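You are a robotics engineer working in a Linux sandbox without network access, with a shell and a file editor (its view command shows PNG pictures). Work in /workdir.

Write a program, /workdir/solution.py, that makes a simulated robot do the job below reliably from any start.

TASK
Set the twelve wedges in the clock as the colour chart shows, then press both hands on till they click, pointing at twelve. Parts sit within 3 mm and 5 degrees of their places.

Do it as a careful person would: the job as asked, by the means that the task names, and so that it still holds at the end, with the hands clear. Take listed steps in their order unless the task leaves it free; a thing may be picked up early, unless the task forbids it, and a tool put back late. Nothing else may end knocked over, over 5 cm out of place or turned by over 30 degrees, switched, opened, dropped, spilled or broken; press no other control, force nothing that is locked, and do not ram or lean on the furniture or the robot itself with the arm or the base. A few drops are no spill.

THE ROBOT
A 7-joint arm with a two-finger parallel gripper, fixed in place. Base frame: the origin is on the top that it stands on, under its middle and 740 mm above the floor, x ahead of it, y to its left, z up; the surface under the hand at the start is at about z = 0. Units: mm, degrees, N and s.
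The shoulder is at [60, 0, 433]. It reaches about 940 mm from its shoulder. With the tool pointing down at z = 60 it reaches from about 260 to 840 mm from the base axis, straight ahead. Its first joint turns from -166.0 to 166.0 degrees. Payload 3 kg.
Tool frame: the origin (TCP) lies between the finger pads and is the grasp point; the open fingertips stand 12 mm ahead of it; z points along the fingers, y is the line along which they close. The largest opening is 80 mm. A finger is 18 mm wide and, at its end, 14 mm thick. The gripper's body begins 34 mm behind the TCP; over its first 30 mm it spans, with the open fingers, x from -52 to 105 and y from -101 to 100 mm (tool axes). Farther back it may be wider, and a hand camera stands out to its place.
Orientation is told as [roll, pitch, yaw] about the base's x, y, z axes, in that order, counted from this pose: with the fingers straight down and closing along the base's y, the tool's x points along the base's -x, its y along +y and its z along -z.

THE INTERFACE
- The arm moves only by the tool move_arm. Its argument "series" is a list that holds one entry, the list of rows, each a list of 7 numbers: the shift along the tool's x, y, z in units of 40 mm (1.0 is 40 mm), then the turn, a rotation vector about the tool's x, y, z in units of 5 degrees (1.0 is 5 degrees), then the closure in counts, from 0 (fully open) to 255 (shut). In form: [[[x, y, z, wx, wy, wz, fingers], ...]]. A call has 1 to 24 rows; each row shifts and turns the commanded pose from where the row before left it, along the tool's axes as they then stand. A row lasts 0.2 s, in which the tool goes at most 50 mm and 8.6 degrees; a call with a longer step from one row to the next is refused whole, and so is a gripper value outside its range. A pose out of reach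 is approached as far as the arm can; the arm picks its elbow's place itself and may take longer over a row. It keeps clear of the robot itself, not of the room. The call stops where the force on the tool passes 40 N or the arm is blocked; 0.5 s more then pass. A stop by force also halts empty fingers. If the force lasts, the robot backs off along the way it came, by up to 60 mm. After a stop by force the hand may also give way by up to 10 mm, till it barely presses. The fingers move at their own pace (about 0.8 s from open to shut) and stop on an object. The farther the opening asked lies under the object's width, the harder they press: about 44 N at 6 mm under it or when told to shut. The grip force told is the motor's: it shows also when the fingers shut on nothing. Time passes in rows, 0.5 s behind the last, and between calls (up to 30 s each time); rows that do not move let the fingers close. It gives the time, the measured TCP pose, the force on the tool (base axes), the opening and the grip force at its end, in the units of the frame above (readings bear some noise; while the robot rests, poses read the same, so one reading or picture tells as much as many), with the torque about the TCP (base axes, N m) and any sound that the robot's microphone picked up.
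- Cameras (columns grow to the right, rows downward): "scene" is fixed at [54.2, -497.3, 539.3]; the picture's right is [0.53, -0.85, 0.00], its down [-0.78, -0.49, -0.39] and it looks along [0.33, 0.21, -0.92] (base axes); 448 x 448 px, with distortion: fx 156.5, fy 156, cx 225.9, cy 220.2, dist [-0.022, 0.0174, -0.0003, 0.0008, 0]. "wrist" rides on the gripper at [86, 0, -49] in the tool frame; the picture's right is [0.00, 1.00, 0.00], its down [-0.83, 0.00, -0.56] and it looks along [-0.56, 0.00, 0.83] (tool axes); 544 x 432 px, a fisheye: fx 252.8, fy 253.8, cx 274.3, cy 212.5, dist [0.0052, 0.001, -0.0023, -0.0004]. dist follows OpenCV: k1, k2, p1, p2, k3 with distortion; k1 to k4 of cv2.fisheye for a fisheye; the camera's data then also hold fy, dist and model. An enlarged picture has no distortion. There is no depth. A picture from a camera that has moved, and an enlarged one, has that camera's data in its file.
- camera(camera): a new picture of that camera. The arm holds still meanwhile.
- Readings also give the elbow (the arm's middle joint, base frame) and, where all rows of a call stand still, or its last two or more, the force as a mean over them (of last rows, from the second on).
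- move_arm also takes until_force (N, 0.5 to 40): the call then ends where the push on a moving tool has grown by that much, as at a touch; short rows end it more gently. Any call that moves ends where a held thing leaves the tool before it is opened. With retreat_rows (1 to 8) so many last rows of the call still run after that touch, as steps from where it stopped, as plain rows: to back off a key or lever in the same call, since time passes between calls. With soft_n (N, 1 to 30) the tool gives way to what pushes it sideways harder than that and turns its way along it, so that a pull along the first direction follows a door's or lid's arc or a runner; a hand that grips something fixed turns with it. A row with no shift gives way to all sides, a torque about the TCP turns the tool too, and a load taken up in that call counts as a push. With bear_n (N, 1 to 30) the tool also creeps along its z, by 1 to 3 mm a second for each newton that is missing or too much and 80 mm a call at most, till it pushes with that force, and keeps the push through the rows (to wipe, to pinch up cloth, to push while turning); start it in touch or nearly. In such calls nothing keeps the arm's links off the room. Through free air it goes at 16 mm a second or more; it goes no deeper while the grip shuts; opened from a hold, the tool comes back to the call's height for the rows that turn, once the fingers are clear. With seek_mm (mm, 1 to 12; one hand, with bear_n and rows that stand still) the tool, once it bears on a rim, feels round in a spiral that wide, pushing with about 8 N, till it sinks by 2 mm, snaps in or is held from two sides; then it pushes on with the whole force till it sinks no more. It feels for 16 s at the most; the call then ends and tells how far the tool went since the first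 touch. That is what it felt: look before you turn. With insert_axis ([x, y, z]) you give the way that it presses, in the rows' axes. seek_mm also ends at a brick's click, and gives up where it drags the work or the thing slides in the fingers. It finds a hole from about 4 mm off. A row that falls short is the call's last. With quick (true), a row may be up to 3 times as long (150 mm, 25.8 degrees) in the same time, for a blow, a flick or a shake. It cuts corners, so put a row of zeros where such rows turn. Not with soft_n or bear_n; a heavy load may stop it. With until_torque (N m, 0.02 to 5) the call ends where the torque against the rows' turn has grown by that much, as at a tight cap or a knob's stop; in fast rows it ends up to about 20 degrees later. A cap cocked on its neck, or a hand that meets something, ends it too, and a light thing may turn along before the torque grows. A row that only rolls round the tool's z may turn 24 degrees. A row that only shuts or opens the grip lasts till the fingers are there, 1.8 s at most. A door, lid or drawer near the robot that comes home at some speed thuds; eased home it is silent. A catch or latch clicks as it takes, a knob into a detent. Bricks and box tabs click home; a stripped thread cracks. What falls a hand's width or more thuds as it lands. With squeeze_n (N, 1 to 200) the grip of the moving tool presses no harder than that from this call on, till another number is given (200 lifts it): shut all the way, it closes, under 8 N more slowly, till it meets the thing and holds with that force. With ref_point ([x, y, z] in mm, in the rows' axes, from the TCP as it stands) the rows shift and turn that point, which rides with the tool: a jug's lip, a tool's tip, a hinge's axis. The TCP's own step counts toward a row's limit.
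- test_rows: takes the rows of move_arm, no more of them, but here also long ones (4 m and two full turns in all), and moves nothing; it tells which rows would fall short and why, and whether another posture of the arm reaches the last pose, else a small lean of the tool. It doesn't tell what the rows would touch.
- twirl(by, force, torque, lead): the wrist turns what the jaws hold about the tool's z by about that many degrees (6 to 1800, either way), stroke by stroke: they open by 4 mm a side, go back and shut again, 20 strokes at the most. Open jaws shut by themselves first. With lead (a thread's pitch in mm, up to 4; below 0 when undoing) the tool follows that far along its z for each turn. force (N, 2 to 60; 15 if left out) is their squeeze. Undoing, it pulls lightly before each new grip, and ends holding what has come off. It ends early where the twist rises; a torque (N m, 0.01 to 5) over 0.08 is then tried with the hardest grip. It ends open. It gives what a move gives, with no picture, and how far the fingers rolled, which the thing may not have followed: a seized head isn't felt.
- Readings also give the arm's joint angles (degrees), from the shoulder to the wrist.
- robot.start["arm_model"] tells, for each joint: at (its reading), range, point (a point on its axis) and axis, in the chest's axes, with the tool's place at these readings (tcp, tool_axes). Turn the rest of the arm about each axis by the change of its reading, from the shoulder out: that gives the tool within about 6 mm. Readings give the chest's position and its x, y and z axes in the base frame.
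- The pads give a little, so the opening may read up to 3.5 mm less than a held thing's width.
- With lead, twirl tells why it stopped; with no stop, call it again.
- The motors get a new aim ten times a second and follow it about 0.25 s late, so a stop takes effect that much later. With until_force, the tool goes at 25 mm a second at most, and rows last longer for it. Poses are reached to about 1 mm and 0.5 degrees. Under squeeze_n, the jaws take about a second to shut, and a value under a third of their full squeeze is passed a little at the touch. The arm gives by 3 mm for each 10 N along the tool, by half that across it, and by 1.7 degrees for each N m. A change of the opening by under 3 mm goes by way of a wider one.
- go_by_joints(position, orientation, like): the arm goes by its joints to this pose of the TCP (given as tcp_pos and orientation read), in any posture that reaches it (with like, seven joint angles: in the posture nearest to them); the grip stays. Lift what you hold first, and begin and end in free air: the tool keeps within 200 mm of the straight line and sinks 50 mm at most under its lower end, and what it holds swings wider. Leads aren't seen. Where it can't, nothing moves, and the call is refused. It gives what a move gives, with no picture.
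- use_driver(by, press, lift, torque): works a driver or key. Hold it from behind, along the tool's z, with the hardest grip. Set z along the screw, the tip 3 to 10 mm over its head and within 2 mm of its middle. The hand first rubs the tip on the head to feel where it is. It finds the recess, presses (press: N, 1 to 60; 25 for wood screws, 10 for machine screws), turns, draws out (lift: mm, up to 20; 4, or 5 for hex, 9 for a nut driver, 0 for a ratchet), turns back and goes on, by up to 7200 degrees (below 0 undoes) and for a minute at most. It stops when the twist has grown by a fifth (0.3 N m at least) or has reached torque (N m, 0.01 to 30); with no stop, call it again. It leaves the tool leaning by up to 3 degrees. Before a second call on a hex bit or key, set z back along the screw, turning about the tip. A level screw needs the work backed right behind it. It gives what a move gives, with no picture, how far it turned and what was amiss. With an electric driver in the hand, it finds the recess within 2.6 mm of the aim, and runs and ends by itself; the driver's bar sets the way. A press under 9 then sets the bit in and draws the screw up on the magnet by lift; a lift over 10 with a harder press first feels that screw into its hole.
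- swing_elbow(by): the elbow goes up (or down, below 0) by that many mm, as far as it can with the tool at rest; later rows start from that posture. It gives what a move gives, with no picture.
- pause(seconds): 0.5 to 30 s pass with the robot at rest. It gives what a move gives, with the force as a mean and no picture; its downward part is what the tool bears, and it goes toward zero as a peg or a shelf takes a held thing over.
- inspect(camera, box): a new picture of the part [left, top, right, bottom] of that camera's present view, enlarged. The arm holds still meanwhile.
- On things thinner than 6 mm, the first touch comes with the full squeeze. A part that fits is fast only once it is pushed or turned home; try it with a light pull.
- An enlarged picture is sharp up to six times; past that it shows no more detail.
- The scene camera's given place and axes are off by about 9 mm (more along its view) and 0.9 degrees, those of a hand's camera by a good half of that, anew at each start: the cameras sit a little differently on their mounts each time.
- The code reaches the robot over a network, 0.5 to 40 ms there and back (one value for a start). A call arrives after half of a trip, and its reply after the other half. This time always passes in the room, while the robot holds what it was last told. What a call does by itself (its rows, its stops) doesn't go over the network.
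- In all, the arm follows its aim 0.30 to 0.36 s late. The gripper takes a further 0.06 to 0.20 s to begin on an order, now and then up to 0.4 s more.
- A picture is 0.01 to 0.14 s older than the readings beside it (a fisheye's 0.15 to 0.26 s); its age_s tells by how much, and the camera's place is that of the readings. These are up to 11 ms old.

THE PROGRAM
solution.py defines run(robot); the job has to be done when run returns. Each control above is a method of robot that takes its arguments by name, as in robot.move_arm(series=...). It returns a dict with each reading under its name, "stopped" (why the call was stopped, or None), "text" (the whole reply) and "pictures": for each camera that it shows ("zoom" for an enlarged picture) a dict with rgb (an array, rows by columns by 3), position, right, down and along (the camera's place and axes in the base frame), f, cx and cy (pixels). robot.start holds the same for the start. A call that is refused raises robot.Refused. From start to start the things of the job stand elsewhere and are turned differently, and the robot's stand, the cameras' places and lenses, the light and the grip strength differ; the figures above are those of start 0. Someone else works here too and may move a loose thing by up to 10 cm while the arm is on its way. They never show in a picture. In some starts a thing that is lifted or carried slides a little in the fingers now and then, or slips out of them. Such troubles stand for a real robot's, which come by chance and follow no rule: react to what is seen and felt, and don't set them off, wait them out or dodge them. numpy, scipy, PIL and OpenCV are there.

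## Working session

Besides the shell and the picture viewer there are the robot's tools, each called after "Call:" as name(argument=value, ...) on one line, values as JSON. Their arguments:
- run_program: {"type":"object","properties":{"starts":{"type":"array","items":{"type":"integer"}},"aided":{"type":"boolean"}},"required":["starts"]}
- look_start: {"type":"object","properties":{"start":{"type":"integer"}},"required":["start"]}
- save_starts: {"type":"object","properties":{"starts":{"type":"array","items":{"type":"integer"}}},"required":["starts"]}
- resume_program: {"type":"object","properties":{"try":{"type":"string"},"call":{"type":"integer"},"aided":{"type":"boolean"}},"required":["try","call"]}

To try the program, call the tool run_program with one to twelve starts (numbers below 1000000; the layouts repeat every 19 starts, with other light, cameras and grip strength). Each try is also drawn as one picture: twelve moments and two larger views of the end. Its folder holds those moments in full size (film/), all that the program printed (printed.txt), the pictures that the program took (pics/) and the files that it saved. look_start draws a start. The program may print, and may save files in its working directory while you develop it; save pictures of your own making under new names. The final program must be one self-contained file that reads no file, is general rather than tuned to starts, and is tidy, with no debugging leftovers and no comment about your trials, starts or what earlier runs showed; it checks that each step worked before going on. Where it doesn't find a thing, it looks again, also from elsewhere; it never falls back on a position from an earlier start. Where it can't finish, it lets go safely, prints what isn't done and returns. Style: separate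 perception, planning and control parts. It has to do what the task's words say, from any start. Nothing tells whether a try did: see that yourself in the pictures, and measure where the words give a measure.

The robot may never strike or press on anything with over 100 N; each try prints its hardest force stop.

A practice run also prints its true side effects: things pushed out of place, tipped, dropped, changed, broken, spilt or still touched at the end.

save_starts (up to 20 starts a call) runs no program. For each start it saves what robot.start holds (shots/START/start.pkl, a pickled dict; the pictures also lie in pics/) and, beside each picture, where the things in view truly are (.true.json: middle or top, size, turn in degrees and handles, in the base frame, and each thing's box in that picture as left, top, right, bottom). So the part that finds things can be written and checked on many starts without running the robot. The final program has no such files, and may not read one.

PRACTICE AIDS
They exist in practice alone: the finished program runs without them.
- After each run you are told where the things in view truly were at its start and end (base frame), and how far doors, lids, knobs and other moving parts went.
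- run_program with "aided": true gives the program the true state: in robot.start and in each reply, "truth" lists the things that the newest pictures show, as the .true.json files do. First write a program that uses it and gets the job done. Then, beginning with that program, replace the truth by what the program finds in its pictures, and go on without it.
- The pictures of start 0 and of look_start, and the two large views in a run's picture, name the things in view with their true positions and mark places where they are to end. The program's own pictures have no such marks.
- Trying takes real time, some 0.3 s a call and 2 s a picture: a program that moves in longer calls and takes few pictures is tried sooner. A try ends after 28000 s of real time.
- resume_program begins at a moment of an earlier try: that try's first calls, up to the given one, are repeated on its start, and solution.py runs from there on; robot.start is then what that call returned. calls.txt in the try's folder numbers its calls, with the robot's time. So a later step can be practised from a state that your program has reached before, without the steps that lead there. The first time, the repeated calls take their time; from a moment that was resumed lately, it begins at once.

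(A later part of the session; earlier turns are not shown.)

Call:
run_program(starts=[19,20,21,22,23,24,25,26,27,28], aided=true)

```text
start 19: the program ran to its end; ended at 124 s after 67 calls; force stops 0; side effects: none; picture: runs/020_start19/film.png
truly, at the start (base frame, mm): clock dial middle [310.0, -214.0, 25.0], turned -96.0 degrees; yellow wedge middle [179.0, -529.0, 16.0], turned -5.0 degrees; orange wedge middle [266.0, -15.0, 19.0], turned 151.0 degrees; red wedge middle [328.0, -636.0, 11.0], turned 90.0 degrees; pink wedge middle [317.0, 77.0, 19.0], turned -86.0 degrees; purple wedge middle [234.0, 191.0, 15.0], turned 173.0 degrees; blue wedge middle [310.0, -427.0, 19.0], turned -92.0 degrees; teal wedge middle [368.0, 3.0, 19.0], turned 126.0 degrees; green wedge middle [145.0, -429.0, 11.0], turned 147.0 degrees; brown wedge middle [246.0, 96.0, 19.0], turned 128.0 degrees; black wedge middle [299.0, -502.0, 19.0], turned -32.0 degrees; grey wedge middle [308.0, 144.0, 19.0], turned -80.0 degrees; white wedge middle [100.0, -612.0, 11.0], turned -99.0 degrees; hour hand middle [371.0, 123.0, 14.0], turned 125.0 degrees; minute hand middle [373.0, -559.0, 15.0], turned -151.0 degrees; wedge board middle [315.0, -495.0, 4.0], turned -90.0 degrees
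truly, at the end (base frame, mm): clock dial middle [310.0, -214.0, 25.0], turned -96.0 degrees; yellow wedge middle [179.0, -529.0, 16.0], turned -5.0 degrees; orange wedge middle [266.0, -15.0, 19.0], turned 151.0 degrees; red wedge middle [328.0, -636.0, 11.0], turned 90.0 degrees; pink wedge middle [317.0, 77.0, 19.0], turned -86.0 degrees; purple wedge middle [234.0, 191.0, 15.0], turned 173.0 degrees; blue wedge middle [310.0, -427.0, 19.0], turned -92.0 degrees; teal wedge middle [368.0, 3.0, 19.0], turned 126.0 degrees; green wedge middle [145.0, -429.0, 11.0], turned 147.0 degrees; brown wedge middle [246.0, 96.0, 19.0], turned 128.0 degrees; black wedge middle [299.0, -502.0, 19.0], turned -32.0 degrees; grey wedge middle [308.0, 144.0, 19.0], turned -80.0 degrees; white wedge middle [100.0, -612.0, 11.0], turned -99.0 degrees; hour hand middle [371.0, 123.0, 14.0], turned 125.0 degrees; minute hand middle [373.0, -559.0, 15.0], turned -151.0 degrees; wedge board middle [322.0, 77.0, 4.0], turned -83.0 degrees
Not done: wedge 1, wedge 2, wedge 3, wedge 4, wedge 5, wedge 6, wedge 7, wedge 8, wedge 9, wedge 10, wedge 11, wedge 12, hour hand, minute hand not in place.
calls 67 sim 124 real 204 cpu 33

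start 20: the program ran to its end; ended at 136 s after 71 calls; force stops 0; side effects: none; picture: runs/020_start20/film.png
truly, at the start (base frame, mm): clock dial middle [246.0, 299.0, 25.0], turned 0.0 degrees; yellow wedge middle [205.0, 0.0, 19.0], turned 174.0 degrees; orange wedge middle [230.0, 497.0, 19.0], turned -85.0 degrees; red wedge middle [340.0, -92.0, 19.0], turned -18.0 degrees; pink wedge middle [317.0, 556.0, 19.0], turned -34.0 degrees; purple wedge middle [252.0, 750.0, 11.0], turned -118.0 degrees; blue wedge middle [309.0, 110.0, 19.0], turned 147.0 degrees; teal wedge middle [310.0, 497.0, 19.0], turned -91.0 degrees; green wedge middle [213.0, 97.0, 19.0], turned 35.0 degrees; brown wedge middle [230.0, 599.0, 19.0], turned 40.0 degrees; black wedge middle [310.0, 5.0, 19.0], turned -82.0 degrees; grey wedge middle [344.0, 702.0, 11.0], turned 118.0 degrees; white wedge middle [233.0, -174.0, 11.0], turned 72.0 degrees; hour hand middle [422.0, 615.0, 14.0], turned 154.0 degrees; minute hand middle [450.0, -6.0, 15.0], turned -108.0 degrees; wedge board middle [315.0, 565.0, 4.0], turned -90.0 degrees
truly, at the end (base frame, mm): clock dial middle [246.0, 299.0, 25.0], turned 0.0 degrees; yellow wedge middle [205.0, 0.0, 19.0], turned 174.0 degrees; orange wedge middle [230.0, 497.0, 19.0], turned -85.0 degrees; red wedge middle [340.0, -92.0, 19.0], turned -18.0 degrees; pink wedge middle [317.0, 556.0, 19.0], turned -34.0 degrees; purple wedge middle [252.0, 750.0, 11.0], turned -118.0 degrees; blue wedge middle [309.0, 110.0, 19.0], turned 147.0 degrees; teal wedge middle [310.0, 497.0, 19.0], turned -91.0 degrees; green wedge middle [213.0, 97.0, 19.0], turned 35.0 degrees; brown wedge middle [230.0, 599.0, 19.0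], turned 40.0 degrees; black wedge middle [310.0, 5.0, 19.0], turned -82.0 degrees; grey wedge middle [344.0, 702.0, 11.0], turned 118.0 degrees; white wedge middle [233.0, -174.0, 11.0], turned 72.0 degrees; hour hand middle [422.0, 615.0, 14.0], turned 154.0 degrees; minute hand middle [450.0, -6.0, 15.0], turned -108.0 degrees; scarf middle [257.0, -321.0, 25.0], its own corners [[241.0, -339.0, 6.0], [223.0, -438.0, 36.0], [202.0, -384.0, 53.0], [360.0, -204.0, 1.0]], 25% lying open
Not done: wedge 1, wedge 2, wedge 3, wedge 4, wedge 5, wedge 6, wedge 7, wedge 8, wedge 9, wedge 10, wedge 11, wedge 12, hour hand, minute hand not in place.
calls 71 sim 136 real 225 cpu 36

start 21: the program ran to its end; ended at 173 s after 88 calls; force stops 0; side effects: none; picture: runs/020_start21/film.png
truly, at the start (base frame, mm): clock dial middle [325.0, -15.0, 25.0], turned -90.0 degrees; yellow wedge middle [187.0, -293.0, 18.0], turned 59.0 degrees; orange wedge middle [210.0, 211.0, 19.0], turned -91.0 degrees; red wedge middle [372.0, -460.0, 11.0], turned 152.0 degrees; pink wedge middle [296.0, 271.0, 19.0], turned -99.0 degrees; purple wedge middle [248.0, 376.0, 19.0], turned -155.0 degrees; blue wedge middle [309.0, -219.0, 19.0], turned -89.0 degrees; teal wedge middle [314.0, 166.0, 19.0], turned 25.0 degrees; green wedge middle [130.0, -213.0, 11.0], turned 38.0 degrees; brown wedge middle [216.0, 279.0, 19.0], turned -103.0 degrees; black wedge middle [313.0, -287.0, 19.0], turned -79.0 degrees; grey wedge middle [316.0, 362.0, 19.0], turned 64.0 degrees; white wedge middle [108.0, -448.0, 11.0], turned -134.0 degrees; hour hand middle [436.0, 307.0, 14.0], turned -51.0 degrees; minute hand middle [394.0, -244.0, 15.0], turned 88.0 degrees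; wedge board middle [318.0, -287.0, 4.0], turned -87.0 degrees
truly, at the end (base frame, mm): clock dial middle [325.0, -15.0, 25.0], turned -90.0 degrees; yellow wedge middle [187.0, -293.0, 18.0], turned 59.0 degrees; orange wedge middle [210.0, 211.0, 19.0], turned -91.0 degrees; red wedge middle [372.0, -460.0, 11.0], turned 152.0 degrees; pink wedge middle [296.0, 271.0, 19.0], turned -99.0 degrees; purple wedge middle [248.0, 376.0, 19.0], turned -155.0 degrees; blue wedge middle [309.0, -219.0, 19.0], turned -89.0 degrees; teal wedge middle [314.0, 166.0, 19.0], turned 25.0 degrees; green wedge middle [130.0, -213.0, 11.0], turned 38.0 degrees; brown wedge middle [216.0, 279.0, 19.0], turned -103.0 degrees; black wedge middle [313.0, -287.0, 19.0], turned -79.0 degrees; grey wedge middle [316.0, 362.0, 19.0], turned 64.0 degrees; white wedge middle [108.0, -448.0, 11.0], turned -134.0 degrees; hour hand middle [436.0, 307.0, 14.0], turned -51.0 degrees; minute hand middle [394.0, -244.0, 15.0], turned 88.0 degrees; colour chart middle [586.0, 130.0, 133.0], turned -88.0 degrees
Not done: wedge 1, wedge 2, wedge 3, wedge 4, wedge 5, wedge 6, wedge 7, wedge 8, wedge 9, wedge 10, wedge 11, wedge 12, hour hand, minute hand not in place.
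calls 88 sim 173 real 283 cpu 49

start 22: the program ran to its end; ended at 125 s after 74 calls; force stops 0; side effects: none; picture: runs/020_start22/film.png
truly, at the start (base frame, mm): clock dial middle [353.0, 193.0, 25.0], turned -141.0 degrees; yellow wedge middle [220.0, -131.0, 19.0], turned 117.0 degrees; orange wedge middle [583.0, 249.0, 19.0], turned -129.0 degrees; red wedge middle [368.0, -347.0, 11.0], turned 162.0 degrees; pink wedge middle [688.0, 242.0, 19.0], turned -138.0 degrees; purple wedge middle [758.0, 398.0, 11.0], turned -19.0 degrees; blue wedge middle [373.0, -125.0, 19.0], turned -132.0 degrees; teal wedge middle [661.0, 163.0, 19.0], turned 88.0 degrees; green wedge middle [335.0, -68.0, 19.0], turned 166.0 degrees; brown wedge middle [631.0, 297.0, 19.0], turned -141.0 degrees; black wedge middle [293.0, -145.0, 19.0], turned -127.0 degrees; grey wedge middle [787.0, 323.0, 14.0], turned 79.0 degrees; white wedge middle [243.0, -318.0, 11.0], turned 19.0 degrees; hour hand middle [764.0, 234.0, 14.0], turned -49.0 degrees; minute hand middle [549.0, -235.0, 7.0], turned 54.0 degrees; wedge board middle [297.0, -149.0, 4.0], turned -135.0 degrees
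truly, at the end (base frame, mm): clock dial middle [353.0, 193.0, 25.0], turned -141.0 degrees; yellow wedge middle [220.0, -131.0, 19.0], turned 117.0 degrees; orange wedge middle [583.0, 249.0, 19.0], turned -129.0 degrees; red wedge middle [368.0, -347.0, 11.0], turned 162.0 degrees; pink wedge middle [688.0, 242.0, 19.0], turned -138.0 degrees; purple wedge middle [758.0, 398.0, 11.0], turned -19.0 degrees; blue wedge middle [373.0, -125.0, 19.0], turned -132.0 degrees; teal wedge middle [661.0, 163.0, 19.0], turned 88.0 degrees; green wedge middle [335.0, -68.0, 19.0], turned 166.0 degrees; brown wedge middle [631.0, 297.0, 19.0], turned -141.0 degrees; black wedge middle [293.0, -145.0, 19.0], turned -127.0 degrees; grey wedge middle [787.0, 323.0, 14.0], turned 79.0 degrees; white wedge middle [243.0, -318.0, 11.0], turned 19.0 degrees; hour hand middle [764.0, 234.0, 14.0], turned -49.0 degrees; minute hand middle [549.0, -235.0, 7.0], turned 54.0 degrees; wedge board middle [297.0, -149.0, 4.0], turned -135.0 degrees
Not done: wedge 1, wedge 2, wedge 3, wedge 4, wedge 5, wedge 6, wedge 7, wedge 8, wedge 9, wedge 10, wedge 11, wedge 12, hour hand, minute hand not in place.
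calls 74 sim 125 real 205 cpu 28

start 23: the program ran to its end; ended at 168 s after 91 calls; force stops 0; side effects: none; picture: runs/020_start23/film.png
truly, at the start (base frame, mm): clock dial middle [292.0, 276.0, 25.0], turned -80.0 degrees; yellow wedge middle [243.0, 3.0, 19.0], turned -85.0 degrees; orange wedge middle [230.0, 508.0, 19.0], turned -86.0 degrees; red wedge middle [353.0, -84.0, 19.0], turned 8.0 degrees; pink wedge middle [346.0, 578.0, 19.0], turned 171.0 degrees; purple wedge middle [246.0, 674.0, 19.0], turned 87.0 degrees; blue wedge middle [376.0, 65.0, 19.0], turned 123.0 degrees; teal wedge middle [323.0, 481.0, 19.0], turned -18.0 degrees; green wedge middle [196.0, 65.0, 17.0], turned -62.0 degrees; brown wedge middle [231.0, 576.0, 19.0], turned -98.0 degrees; black wedge middle [327.0, -11.0, 19.0], turned -56.0 degrees; grey wedge middle [415.0, 621.0, 19.0], turned -20.0 degrees; white wedge middle [344.0, -156.0, 11.0], turned 105.0 degrees; hour hand middle [444.0, 540.0, 13.0], turned 90.0 degrees; minute hand middle [589.0, 7.0, 7.0], turned 151.0 degrees; wedge board middle [328.0, 4.0, 4.0], turned -89.0 degrees
truly, at the end (base frame, mm): clock dial middle [292.0, 276.0, 25.0], turned -80.0 degrees; yellow wedge middle [243.0, 3.0, 19.0], turned -85.0 degrees; orange wedge middle [230.0, 508.0, 19.0], turned -86.0 degrees; red wedge middle [353.0, -84.0, 19.0], turned 8.0 degrees; pink wedge middle [346.0, 578.0, 19.0], turned 171.0 degrees; purple wedge middle [246.0, 674.0, 19.0], turned 87.0 degrees; blue wedge middle [376.0, 65.0, 19.0], turned 123.0 degrees; teal wedge middle [323.0, 481.0, 19.0], turned -18.0 degrees; green wedge middle [196.0, 65.0, 17.0], turned -62.0 degrees; brown wedge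 middle [231.0, 576.0, 19.0], turned -98.0 degrees; black wedge middle [327.0, -11.0, 19.0], turned -56.0 degrees; grey wedge middle [415.0, 621.0, 19.0], turned -20.0 degrees; white wedge middle [344.0, -156.0, 11.0], turned 105.0 degrees; hour hand middle [444.0, 540.0, 13.0], turned 90.0 degrees; minute hand middle [589.0, 7.0, 7.0], turned 151.0 degrees; wedge board middle [328.0, 4.0, 4.0], turned -89.0 degrees
Not done: wedge 1, wedge 2, wedge 3, wedge 4, wedge 5, wedge 6, wedge 7, wedge 8, wedge 9, wedge 10, wedge 11, wedge 12, hour hand, minute hand not in place.
calls 91 sim 168 real 251 cpu 40

start 24: the program ran to its end; ended at 188 s after 119 calls; force stops 0; side effects: none; picture: runs/020_start24/film.png
truly, at the start (base frame, mm): clock dial middle [325.0, 185.0, 25.0], turned -90.0 degrees; yellow wedge middle [239.0, -131.0, 19.0], turned 103.0 degrees; orange wedge middle [236.0, 353.0, 18.0], turned -133.0 degrees; red wedge middle [379.0, -180.0, 19.0], turned -122.0 degrees; pink wedge middle [320.0, 492.0, 19.0], turned -18.0 degrees; purple wedge middle [230.0, 533.0, 19.0], turned -97.0 degrees; blue wedge middle [356.0, 0.0, 19.0], turned -27.0 degrees; teal wedge middle [333.0, 368.0, 19.0], turned 175.0 degrees; green wedge middle [185.0, 8.0, 11.0], turned -178.0 degrees; brown wedge middle [230.0, 465.0, 19.0], turned -97.0 degrees; black wedge middle [326.0, -83.0, 19.0], turned -165.0 degrees; grey wedge middle [286.0, 606.0, 11.0], turned 173.0 degrees; white wedge middle [279.0, -198.0, 19.0], turned 51.0 degrees; minute hand middle [411.0, -91.0, 15.0], turned 135.0 degrees; wedge board middle [314.0, -103.0, 4.0], turned -81.0 degrees; scarf middle [257.0, -421.0, 25.0], its own corners [[241.0, -439.0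, 6.0], [222.0, -539.0, 36.0], [202.0, -484.0, 53.0], [360.0, -304.0, 1.0]], 25% lying open
truly, at the end (base frame, mm): clock dial middle [325.0, 185.0, 25.0], turned -90.0 degrees; yellow wedge middle [239.0, -131.0, 19.0], turned 103.0 degrees; orange wedge middle [236.0, 353.0, 18.0], turned -133.0 degrees; red wedge middle [379.0, -180.0, 19.0], turned -122.0 degrees; pink wedge middle [320.0, 492.0, 19.0], turned -18.0 degrees; purple wedge middle [230.0, 533.0, 19.0], turned -97.0 degrees; blue wedge middle [356.0, 0.0, 19.0], turned -27.0 degrees; teal wedge middle [333.0, 368.0, 19.0], turned 175.0 degrees; green wedge middle [185.0, 8.0, 11.0], turned -178.0 degrees; brown wedge middle [230.0, 465.0, 19.0], turned -97.0 degrees; black wedge middle [326.0, -83.0, 19.0], turned -165.0 degrees; grey wedge middle [286.0, 606.0, 11.0], turned 173.0 degrees; white wedge middle [279.0, -198.0, 19.0], turned 51.0 degrees; hour hand middle [402.0, 462.0, 14.0], turned -30.0 degrees; minute hand middle [411.0, -91.0, 15.0], turned 135.0 degrees; wedge board middle [314.0, -103.0, 4.0], turned -81.0 degrees
Not done: wedge 1, wedge 2, wedge 3, wedge 4, wedge 5, wedge 6, wedge 7, wedge 8, wedge 9, wedge 10, wedge 11, wedge 12, hour hand, minute hand not in place.
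calls 119 sim 188 real 268 cpu 38

start 25: the program ran to its end; ended at 171 s after 87 calls; force stops 0; side effects: none; picture: runs/020_start25/film.png
truly, at the start (base frame, mm): clock dial middle [238.0, 299.0, 25.0], turned -91.0 degrees; yellow wedge middle [290.0, 27.0, 19.0], turned 125.0 degrees; orange wedge middle [239.0, 467.0, 19.0], turned -94.0 degrees; red wedge middle [377.0, -118.0, 16.0], turned -154.0 degrees; pink wedge middle [378.0, 569.0, 19.0], turned 101.0 degrees; purple wedge middle [205.0, 727.0, 11.0], turned -50.0 degrees; blue wedge middle [362.0, 94.0, 19.0], turned 104.0 degrees; teal wedge middle [380.0, 497.0, 19.0], turned 79.0 degrees; green wedge middle [215.0, 80.0, 19.0], turned -54.0 degrees; brown wedge middle [279.0, 553.0, 19.0], turned -111.0 degrees; black wedge middle [376.0, 5.0, 19.0], turned -4.0 degrees; grey wedge middle [334.0, 666.0, 19.0], turned 142.0 degrees; white wedge middle [208.0, -166.0, 11.0], turned 57.0 degrees; hour hand middle [449.0, 559.0, 12.0], turned 73.0 degrees; minute hand middle [484.0, -14.0, 7.0], turned 23.0 degrees; wedge board middle [315.0, 5.0, 4.0], turned -90.0 degrees
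truly, at the end (base frame, mm): clock dial middle [238.0, 299.0, 25.0], turned -91.0 degrees; yellow wedge middle [290.0, 27.0, 19.0], turned 125.0 degrees; orange wedge middle [239.0, 467.0, 19.0], turned -94.0 degrees; red wedge middle [377.0, -118.0, 16.0], turned -154.0 degrees; pink wedge middle [378.0, 569.0, 19.0], turned 101.0 degrees; purple wedge middle [205.0, 727.0, 11.0], turned -50.0 degrees; blue wedge middle [362.0, 94.0, 19.0], turned 104.0 degrees; teal wedge middle [380.0, 497.0, 19.0], turned 79.0 degrees; green wedge middle [215.0, 80.0, 19.0], turned -54.0 degrees; brown wedge middle [279.0, 553.0, 19.0], turned -111.0 degrees; black wedge middle [376.0, 5.0, 19.0], turned -4.0 degrees; grey wedge middle [334.0, 666.0, 19.0], turned 142.0 degrees; white wedge middle [208.0, -166.0, 11.0], turned 57.0 degrees; hour hand middle [449.0, 559.0, 12.0], turned 73.0 degrees; minute hand middle [484.0, -14.0, 7.0], turned 23.0 degrees; scarf middle [257.0, -321.0, 25.0], its own corners [[241.0, -339.0, 6.0], [223.0, -438.0, 36.0], [202.0, -384.0, 53.0], [360.0, -204.0, 1.0]], 25% lying open
Not done: wedge 1, wedge 2, wedge 3, wedge 4, wedge 5, wedge 6, wedge 7, wedge 8, wedge 9, wedge 10, wedge 11, wedge 12, hour hand, minute hand not in place.
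calls 87 sim 171 real 248 cpu 48

start 26: the program ran to its end; ended at 174 s after 88 calls; force stops 0; side effects: none; picture: runs/020_start26/film.png
truly, at the start (base frame, mm): clock dial middle [370.0, 34.0, 25.0], turned 142.0 degrees; yellow wedge middle [146.0, -160.0, 19.0], turned 177.0 degrees; orange wedge middle [514.0, 189.0, 19.0], turned -130.0 degrees; red wedge middle [208.0, -321.0, 19.0], turned -20.0 degrees; pink wedge middle [648.0, 198.0, 19.0], turned -126.0 degrees; purple wedge middle [692.0, 340.0, 11.0], turned 121.0 degrees; blue wedge middle [328.0, -212.0, 19.0], turned 137.0 degrees; teal wedge middle [576.0, 110.0, 19.0], turned -21.0 degrees; green wedge middle [199.0, -95.0, 19.0], turned -112.0 degrees; brown wedge middle [562.0, 237.0, 19.0], turned -142.0 degrees; black wedge middle [271.0, -261.0, 19.0], turned 73.0 degrees; grey wedge middle [750.0, 262.0, 11.0], turned 46.0 degrees; white wedge middle [69.0, -262.0, 11.0], turned 107.0 degrees; hour hand middle [723.0, 139.0, 14.0], turned 143.0 degrees; minute hand middle [501.0, -357.0, 7.0], turned -13.0 degrees; wedge board middle [622.0, 177.0, 4.0], turned -135.0 degrees
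truly, at the end (base frame, mm): clock dial middle [370.0, 34.0, 25.0], turned 142.0 degrees; yellow wedge middle [146.0, -160.0, 19.0], turned 177.0 degrees; orange wedge middle [514.0, 189.0, 19.0], turned -130.0 degrees; red wedge middle [208.0, -321.0, 19.0], turned -20.0 degrees; pink wedge middle [648.0, 198.0, 19.0], turned -126.0 degrees; purple wedge middle [692.0, 340.0, 11.0], turned 121.0 degrees; blue wedge middle [328.0, -212.0, 19.0], turned 137.0 degrees; teal wedge middle [576.0, 110.0, 19.0], turned -21.0 degrees; green wedge middle [199.0, -95.0, 19.0], turned -112.0 degrees; brown wedge middle [562.0, 237.0, 19.0], turned -142.0 degrees; black wedge middle [271.0, -261.0, 19.0], turned 73.0 degrees; grey wedge middle [750.0, 262.0, 11.0], turned 46.0 degrees; white wedge middle [69.0, -262.0, 11.0], turned 107.0 degrees; hour hand middle [723.0, 139.0, 14.0], turned 143.0 degrees; minute hand middle [501.0, -357.0, 7.0], turned -13.0 degrees; wedge board middle [226.0, -219.0, 4.0], turned -135.0 degrees
Not done: wedge 1, wedge 2, wedge 3, wedge 4, wedge 5, wedge 6, wedge 7, wedge 8, wedge 9, wedge 10, wedge 11, wedge 12, hour hand, minute hand not in place.
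calls 88 sim 174 real 264 cpu 48

start 27: the program ran to its end; ended at 164 s after 90 calls; force stops 0; side effects: none; picture: runs/020_start27/film.png
truly, at the start (base frame, mm): clock dial middle [325.0, 185.0, 25.0], turned -90.0 degrees; yellow wedge middle [191.0, -163.0, 17.0], turned 100.0 degrees; orange wedge middle [230.0, 397.0, 19.0], turned -85.0 degrees; red wedge middle [304.0, -231.0, 16.0], turned 8.0 degrees; pink wedge middle [310.0, 465.0, 19.0], turned -93.0 degrees; purple wedge middle [390.0, 647.0, 11.0], turned -174.0 degrees; blue wedge middle [305.0, 4.0, 17.0], turned -154.0 degrees; teal wedge middle [307.0, 347.0, 16.0], turned -173.0 degrees; green wedge middle [239.0, -14.0, 19.0], turned 174.0 degrees; brown wedge middle [252.0, 482.0, 19.0], turned -90.0 degrees; black wedge middle [287.0, -125.0, 19.0], turned 143.0 degrees; grey wedge middle [418.0, 546.0, 19.0], turned 75.0 degrees; white wedge middle [198.0, -289.0, 11.0], turned 74.0 degrees; hour hand middle [443.0, 389.0, 13.0], turned 145.0 degrees; minute hand middle [429.0, -118.0, 15.0], turned 83.0 degrees; colour chart middle [597.0, 464.0, 133.0], turned -89.0 degrees
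truly, at the end (base frame, mm): clock dial middle [325.0, 185.0, 25.0], turned -90.0 degrees; yellow wedge middle [191.0, -163.0, 17.0], turned 100.0 degrees; orange wedge middle [230.0, 397.0, 19.0], turned -85.0 degrees; red wedge middle [304.0, -231.0, 16.0], turned 8.0 degrees; pink wedge middle [310.0, 465.0, 19.0], turned -93.0 degrees; purple wedge middle [390.0, 647.0, 11.0], turned -174.0 degrees; blue wedge middle [305.0, 4.0, 17.0], turned -154.0 degrees; teal wedge middle [307.0, 347.0, 16.0], turned -173.0 degrees; green wedge middle [239.0, -14.0, 19.0], turned 174.0 degrees; brown wedge middle [252.0, 482.0, 19.0], turned -90.0 degrees; black wedge middle [287.0, -125.0, 19.0], turned 143.0 degrees; grey wedge middle [418.0, 546.0, 19.0], turned 75.0 degrees; white wedge middle [198.0, -289.0, 11.0], turned 74.0 degrees; hour hand middle [443.0, 389.0, 13.0], turned 145.0 degrees; minute hand middle [429.0, -118.0, 15.0], turned 83.0 degrees; wedge board middle [324.0, -111.0, 4.0], turned -90.0 degrees
Not done: wedge 1, wedge 2, wedge 3, wedge 4, wedge 5, wedge 6, wedge 7, wedge 8, wedge 9, wedge 10, wedge 11, wedge 12, hour hand, minute hand not in place.
calls 90 sim 164 real 226 cpu 37

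start 28: the program ran to its end; ended at 169 s after 92 calls; force stops 0; side effects: none; picture: runs/020_start28/film.png
truly, at the start (base frame, mm): clock dial middle [356.0, -85.0, 25.0], turned -131.0 degrees; yellow wedge middle [132.0, -213.0, 19.0], turned 72.0 degrees; orange wedge middle [446.0, 139.0, 19.0], turned -138.0 degrees; red wedge middle [87.0, -441.0, 11.0], turned 86.0 degrees; pink wedge middle [548.0, 116.0, 19.0], turned -147.0 degrees; purple wedge middle [556.0, 204.0, 19.0], turned -58.0 degrees; blue wedge middle [199.0, -241.0, 19.0], turned -138.0 degrees; teal wedge middle [494.0, 75.0, 19.0], turned -145.0 degrees; green wedge middle [178.0, -167.0, 19.0], turned -146.0 degrees; brown wedge middle [500.0, 180.0, 19.0], turned -150.0 degrees; black wedge middle [150.0, -289.0, 19.0], turned -128.0 degrees; grey wedge middle [667.0, 157.0, 15.0], turned -157.0 degrees; white wedge middle [26.0, -323.0, 17.0], turned 128.0 degrees; hour hand middle [649.0, 20.0, 14.0], turned -119.0 degrees; minute hand middle [265.0, -348.0, 22.0], turned 28.0 degrees; wedge board middle [153.0, -292.0, 4.0], turned -136.0 degrees
truly, at the end (base frame, mm): clock dial middle [356.0, -85.0, 25.0], turned -131.0 degrees; yellow wedge middle [132.0, -213.0, 19.0], turned 72.0 degrees; orange wedge middle [446.0, 139.0, 19.0], turned -138.0 degrees; red wedge middle [87.0, -441.0, 11.0], turned 86.0 degrees; pink wedge middle [548.0, 116.0, 19.0], turned -147.0 degrees; purple wedge middle [556.0, 204.0, 19.0], turned -58.0 degrees; blue wedge middle [199.0, -241.0, 19.0], turned -138.0 degrees; teal wedge middle [494.0, 75.0, 19.0], turned -145.0 degrees; green wedge middle [178.0, -167.0, 19.0], turned -146.0 degrees; brown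 wedge middle [500.0, 180.0, 19.0], turned -150.0 degrees; black wedge middle [150.0, -289.0, 19.0], turned -128.0 degrees; grey wedge middle [667.0, 157.0, 15.0], turned -157.0 degrees; white wedge middle [26.0, -323.0, 17.0], turned 128.0 degrees; hour hand middle [649.0, 20.0, 14.0], turned -119.0 degrees; minute hand middle [265.0, -348.0, 22.0], turned 28.0 degrees; colour chart middle [681.0, -160.0, 133.0], turned -136.0 degrees
Not done: wedge 1, wedge 2, wedge 3, wedge 4, wedge 5, wedge 6, wedge 7, wedge 8, wedge 9, wedge 10, wedge 11, wedge 12, hour hand, minute hand not in place.
calls 92 sim 169 real 269 cpu 45
```

```bash
cd /workdir && ls && wc -l src/*.py && cat dev.json
```

```text
__pycache__
build.sh
dev.json
devlib.py
devtools.py
e1.py
ed.py
fitdial.py
fitdial2.py
mont.py
montage.py
pics
runs
shots
sol.py
solution.py
src
src_018
start0
t_b.py
t_c.py
t_cal.py
t_common.py
t_dial.py
t_map.py
t_parts.py
t_pockets.py
t_scr.py
t_state.py
t_x.py
t_y.py
tri.py
tv.py
v
   289 src/10_geometry.py
   741 src/20_perception.py
   634 src/30_planning.py
   605 src/40_control.py
     6 src/dev_tail.py
  2275 total
{"survey_only":1}
```

```bash
cd /workdir && cat src/10_geometry.py
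```

```text
"""Sets the twelve wedges of the clock as the colour chart shows and presses both hands on.

The file has four parts: geometry (frames, solids, the shapes of the things), perception
(pictures to poses and colours), planning (postures, clearances, grips, paths) and control
(the arm's moves and the job itself). Lengths are in mm, angles in degrees, poses are 4 x 4.
"""
import contextlib
import itertools
from collections import Counter
from dataclasses import dataclass, field, replace
from functools import cached_property, lru_cache

import cv2
import numpy as np
from scipy import ndimage
from scipy.optimize import linear_sum_assignment
from scipy.spatial import ConvexHull
from scipy.spatial.transform import Rotation

# ======================================================================================
# Geometry
# ======================================================================================

X, Y, Z = np.eye(3)


def unit(vectors):
    return vectors / (np.linalg.norm(vectors, axis=-1, keepdims=True) + 1e-12)


def dot(a, b):
    return np.einsum("...i,...i->...", a, b)


def turn(axis, degrees):
    """Rotation matrix about a unit axis."""
    return cv2.Rodrigues(np.radians(degrees) * np.asarray(axis, float))[0]


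def rotation_vector(matrix):
    return Rotation.from_matrix(matrix).as_rotvec(degrees=True)


def angle_between(a, b):
    return float(np.degrees(np.arccos(np.clip(dot(unit(a), unit(b)), -1, 1))))


def frame(rotation=np.eye(3), origin=(0, 0, 0)):
    pose = np.eye(4)
    pose[:3, :3], pose[:3, 3] = rotation, origin
    return pose


def level_frame(x, y, z, yaw):
    return frame(turn(Z, yaw), (x, y, z))


def inverse(pose):
    return frame(pose[:3, :3].T, -pose[:3, :3].T @ pose[:3, 3])


def apply(pose, points):
    return np.asarray(points) @ pose[:3, :3].T + pose[:3, 3]


def shifted(pose, offset):
    return frame(pose[:3, :3], pose[:3, 3] + offset)


def nudge(twist):
    """The small pose made of a shift (mm) and a rotation vector (radians)."""
    return frame(cv2.Rodrigues(np.array(twist[3:], float))[0], twist[:3])


def twist_of(pose):
    return np.r_[pose[:3, 3], np.radians(rotation_vector(pose[:3, :3]))]


def blend(a, b, share):
    """The pose that lies the given share of the way from a to b."""
    return a @ nudge(share * twist_of(inverse(a) @ b))


def is_near(a, b, distance, degrees):
    error = inverse(a) @ b
    return np.linalg.norm(error[:3, 3]) < distance and np.linalg.norm(rotation_vector(error[:3, :3])) < degrees


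def circle(radius, count=24):
    angles = np.arange(count) * 2 * np.pi / count
    return radius * np.c_[np.cos(angles), np.sin(angles)]


def at_height(points, z):
    points = np.asarray(points, float)
    return np.concatenate([points, np.full(points.shape[:-1] + (1,), z)], axis=-1)


class Solid:
    """A convex body."""

    def __init__(self, corners, planes=None):
        self.corners = np.asarray(corners, float)
        if planes is None:
            planes = np.unique(ConvexHull(self.corners).equations.round(5), axis=0)
        self.planes = planes

    @classmethod
    def box(cls, xs, ys, zs):
        return cls(list(itertools.product(xs, ys, zs)))

    @classmethod
    def prism(cls, polygon, bottom, top):
        return cls(np.r_[at_height(polygon, bottom), at_height(polygon, top)])

    def placed(self, pose):
        normals = self.planes[:, :3] @ pose[:3, :3].T
        planes = np.c_[normals, self.planes[:, 3] - normals @ pose[:3, 3]]
        return Solid(apply(pose, self.corners), planes)

    def grown(self, by):
        return Solid(self.corners, self.planes - [0, 0, 0, by])

    def distance(self, points):
        """A lower bound of each point's distance; below zero inside."""
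        return (self.planes[:, :3] @ points.T + self.planes[:, 3:]).max(axis=0)

    def hides(self, eye, points):
        """For each point, whether the body lies between it and the eye."""
        height = self.planes[:, :3] @ eye + self.planes[:, 3]
        rate = self.planes[:, :3] @ (points - eye).T
        rate[np.abs(rate) < 1e-9] = 1e-9
        crossing = -height[:, None] / rate
        enter = np.where(rate < 0, crossing, 0).max(axis=0)
        leave = np.where(rate > 0, crossing, 1).min(axis=0)
        return np.maximum(enter, 0) < np.minimum(leave, 1)

    def skin(self, spacing):
        """Points spread over the surface."""
        points = []
        for triangle in self.corners[ConvexHull(self.corners).simplices]:
            longest = np.linalg.norm(triangle - np.roll(triangle, 1, axis=0), axis=1).max()
            n = int(np.ceil(longest / spacing))
            shares = [(i, j, n - i - j) for i in range(n + 1) for j in range(n + 1 - i)]
            points.append(np.array(shares) @ triangle / n)
        points = np.concatenate([self.corners] + points)
        on_edge = (np.abs(points @ self.planes[:, :3].T + self.planes[:, 3]) < 0.01).sum(axis=1)
        points = points[np.argsort(-on_edge, kind="stable")]
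        return points[np.unique(np.round(points / spacing), axis=0, return_index=True)[1]]


class Outline:
    """Points along the edges of a thing, by which it is matched with pictures.

    Each point has its edge's direction, the normals of the two faces that meet there, the
    edge's rounding, a weight for where it bounds the thing in the picture (rim), one for where
    it runs across it (crease), and whether the picture is darker on its outer side (shade).
    """

    def __init__(self, table):
        self.table = np.asarray(table, float).reshape(-1, 16)
        self.points, self.along, self.first, self.second = np.split(self.table[:, :12], 4, axis=1)
        self.rounding, self.rim, self.crease, self.shade = self.table[:, 12:].T

    def __add__(self, other):
        return Outline(np.r_[self.table, other.table])

    def placed(self, pose, weight=1.0):
        axes = [v @ pose[:3, :3].T for v in (self.along, self.first, self.second)]
        rest = self.table[:, 12:] * [1, weight, weight, 1]
        return Outline(np.hstack([apply(pose, self.points), *axes, rest]))

    @classmethod
    def line(cls, a, b, first, second, spacing, rounding=0.0, rim=1.0, crease=1.0, shade=0.0):
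        count = max(1, round(np.linalg.norm(b - a) / spacing) - 1)
        return cls([[*(a + share * (b - a)), *unit(b - a), *first, *second, rounding, rim, crease, shade]
                    for share in np.arange(1, count + 1) / (count + 1)])

    @classmethod
    def loop(cls, polygon, z, face, spacing, **style):
        """The edges of a level face that looks up (face 1) or down (-1); corners go anticlockwise."""
        corners = at_height(polygon, z)
        return sum((cls.line(a, b, face * Z, unit(np.cross(b - a, Z)), spacing, **style)
                    for a, b in zip(corners, np.roll(corners, -1, axis=0))), cls([]))

    @classmethod
    def prism(cls, polygon, bottom, top, spacing, smooth=False, **style):
        edges = cls.loop(polygon, top, 1, spacing, **style) + cls.loop(polygon, bottom, -1, spacing, **style)
        sides = unit(np.cross(at_height(np.roll(polygon, -1, axis=0) - polygon, 0), Z))
        style = dict(style, crease=0.0) if smooth else style
        for corner, before, after in zip(polygon, np.roll(sides, 1, axis=0), sides):
            edges += cls.line(np.r_[corner, bottom], np.r_[corner, top], before, after, spacing, **style)
        return edges


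def trapezoid(near, far, near_half, far_half):
    return np.array([[near, -near_half], [far, -far_half], [far, far_half], [near, near_half]])


@dataclass(eq=False)
class Shape:
    """A kind of part: its solids, its outline, and the rotations that leave it unchanged."""
    name: str
    solids: list
    outline: Outline
    middle: np.ndarray
    symmetries: tuple = (np.eye(4),)

    def __post_init__(self):
        self.corners = np.concatenate([solid.corners for solid in self.solids])


# A wedge's origin is its middle, with x from the narrow end to the wide one.
WEDGE_LENGTH, WEDGE_HEIGHT, WEDGE_NARROW, WEDGE_WIDE = 43.7, 22.0, 19.4, 35.6
WEDGE_FACE = trapezoid(-WEDGE_LENGTH / 2, WEDGE_LENGTH / 2, WEDGE_NARROW / 2, WEDGE_WIDE / 2)
WEDGE = Shape("wedge", [Solid.prism(WEDGE_FACE, -11, 11)],
              Outline.prism(trapezoid(-20.85, 20.85, 8.87, 16.6), -10, 10, 3.0, rounding=1.0, crease=0.5),
              np.zeros(3), (np.eye(4), frame(turn(X, 180))))

# A clock hand's origin is the middle of its hub's underside, with x along the blade.
HUB_RADIUS, HUB_HEIGHT = 9.0, 12.0


def clock_hand(name, shoulder, half_width, tip, top_ring):
    blade = np.array([[8.3, -3.5], [shoulder, -half_width], [tip, 0], [shoulder, half_width], [8.3, 3.5]])
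    outline = (Outline.prism(circle(HUB_RADIUS), 0, HUB_HEIGHT, 2.0, smooth=True, crease=0.2)
               + Outline.loop(circle(top_ring, 16), HUB_HEIGHT, 1, 3.0, rim=0.2, crease=0.2)
               + Outline.prism(blade, 0, 1.6, 2.0, crease=0.0))
    solids = [Solid.prism(circle(HUB_RADIUS, 12), 0, HUB_HEIGHT), Solid.prism(blade, 0, 1.6)]
    return Shape(name, solids, outline, HUB_HEIGHT / 2 * Z)


HOUR_HAND = clock_hand("hour hand", 25.1, 6.25, 35.6, 4.2)
MINUTE_HAND = clock_hand("minute hand", 34.1, 4.0, 48.6, 7.0)

# The dial's origin is on the table under its post, with x towards twelve.
HOURS = range(1, 13)
DIAL_RADIUS, DIAL_FACE, POCKET_FLOOR, POCKET_RADIUS, NUMERAL_RADIUS = 128.0, 26.0, 20.0, 92.95, 56.0
NUT_TOP, SLEEVE_TOP, PIN_TOP = 29.0, 41.0, 50.0
DIAL_BODY = Solid.prism(circle(DIAL_RADIUS + 1), 0, DIAL_FACE)
DIAL_POST = Solid.prism(circle(4.2, 8), DIAL_FACE, PIN_TOP)
DIAL_RIM = Outline.loop(circle(DIAL_RADIUS - 1.1, 90), DIAL_FACE, 1, 9.0, rim=0.3, crease=0.0)
POCKET_RIM = Outline.loop(trapezoid(70.66, 115.2, 10.3, 18.23)[::-1], DIAL_FACE, 1, 4.0, shade=1.0)
POST_OUTLINE = (Outline.prism(circle(4.0, 16), NUT_TOP, SLEEVE_TOP, 2.0, smooth=True, crease=0.3)
                + Outline.prism(circle(2.0, 12), SLEEVE_TOP, PIN_TOP, 2.0, smooth=True, crease=0.0))


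def hour_frame(hour):
    return level_frame(0, 0, 0, -30 * hour)


def pocket_seat(hour):
    """Where the wedge of that hour belongs, in the dial's frame."""
    return hour_frame(hour) @ frame(origin=(POCKET_RADIUS, 0, POCKET_FLOOR + WEDGE_HEIGHT / 2))


# The chart is a propped card. Its origin is on the table under its middle; its printed side faces -y.
CHART_BODY = Solid([[x, y, z] for x in (-210, 210) for y, z in ((-97, 0), (-97, 4), (53, 265), (60, 265), (97, 0))])
CHART_FACE = frame(turn(X, 60), (0, -20.5, 132.5))
CHART_DIAL = CHART_FACE @ level_frame(-69.5, -17.5, 0, 90)
CHART_OUTLINE = sum((Outline.loop(trapezoid(67, 110.5, 10.7, 17.7), 0, 1, 7.0).placed(CHART_DIAL @ hour_frame(hour))
                     for hour in HOURS), Outline.loop(trapezoid(-210, 210, 150, 150), 0, 1, 15.0).placed(CHART_FACE))

BOARD_HEIGHT, CLUTTER_HEIGHT = 8.0, 65.0

# The robot's own stand, in the base frame, and its hand, in the tool frame.
PLATE = Solid.box((-230, 145), (-129, 215), (65, 100))
PEDESTAL = Solid.prism(circle(111), 0, 65)
COLUMN = Solid.prism(circle(74) + (60, 0), 100, 520)
POLE = Solid.prism(circle(30, 8) + (-185, 178), 100, 1200)
STAND = [PLATE, PEDESTAL, COLUMN, POLE]
DOWN = np.diag([-1.0, 1.0, -1.0])
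LENS, LENS_AXIS = np.array([86.0, 0.0, -49.0]), unit(np.array([-0.56, 0.0, 0.83]))
WIDEST_GAP, FINGERTIP = 80.0, 12.0
PALM = Solid([[sx * x, sy * y, z] for sx in (-1, 1) for sy in (-1, 1)
              for x, y, z in ((18, 60, -34), (13, 101, -34), (31, 60, -75), (22, 102, -75), (31, 60, -100), (22, 102, -100))])
GRIPPER_BODY = [PALM, Solid.box((-52, 0), (-15, 15), (-90, -45)), Solid.box((0, 106), (-15, 15), (-85, -43)),
                Solid.prism(circle(45, 12), -215, -100), Solid.box((-30, 30), (-92, 102), (-135, -100)),
                Solid.box((-30, 30), (-70, 0), (-170, -135))]


def finger_solids(gap):
    solids = []
    for side in (-1, 1):
        def ring(half_width, thickness, z):
            return [[x, side * (gap / 2 + y), z] for x in (-half_width, half_width) for y in (0, thickness)]
        solids += [Solid(ring(9, 14, FINGERTIP) + ring(9, 14, -6)),
                   Solid(ring(9, 14, -6) + ring(14, 21, -15) + ring(14, 26, -34))]
    return solids
```

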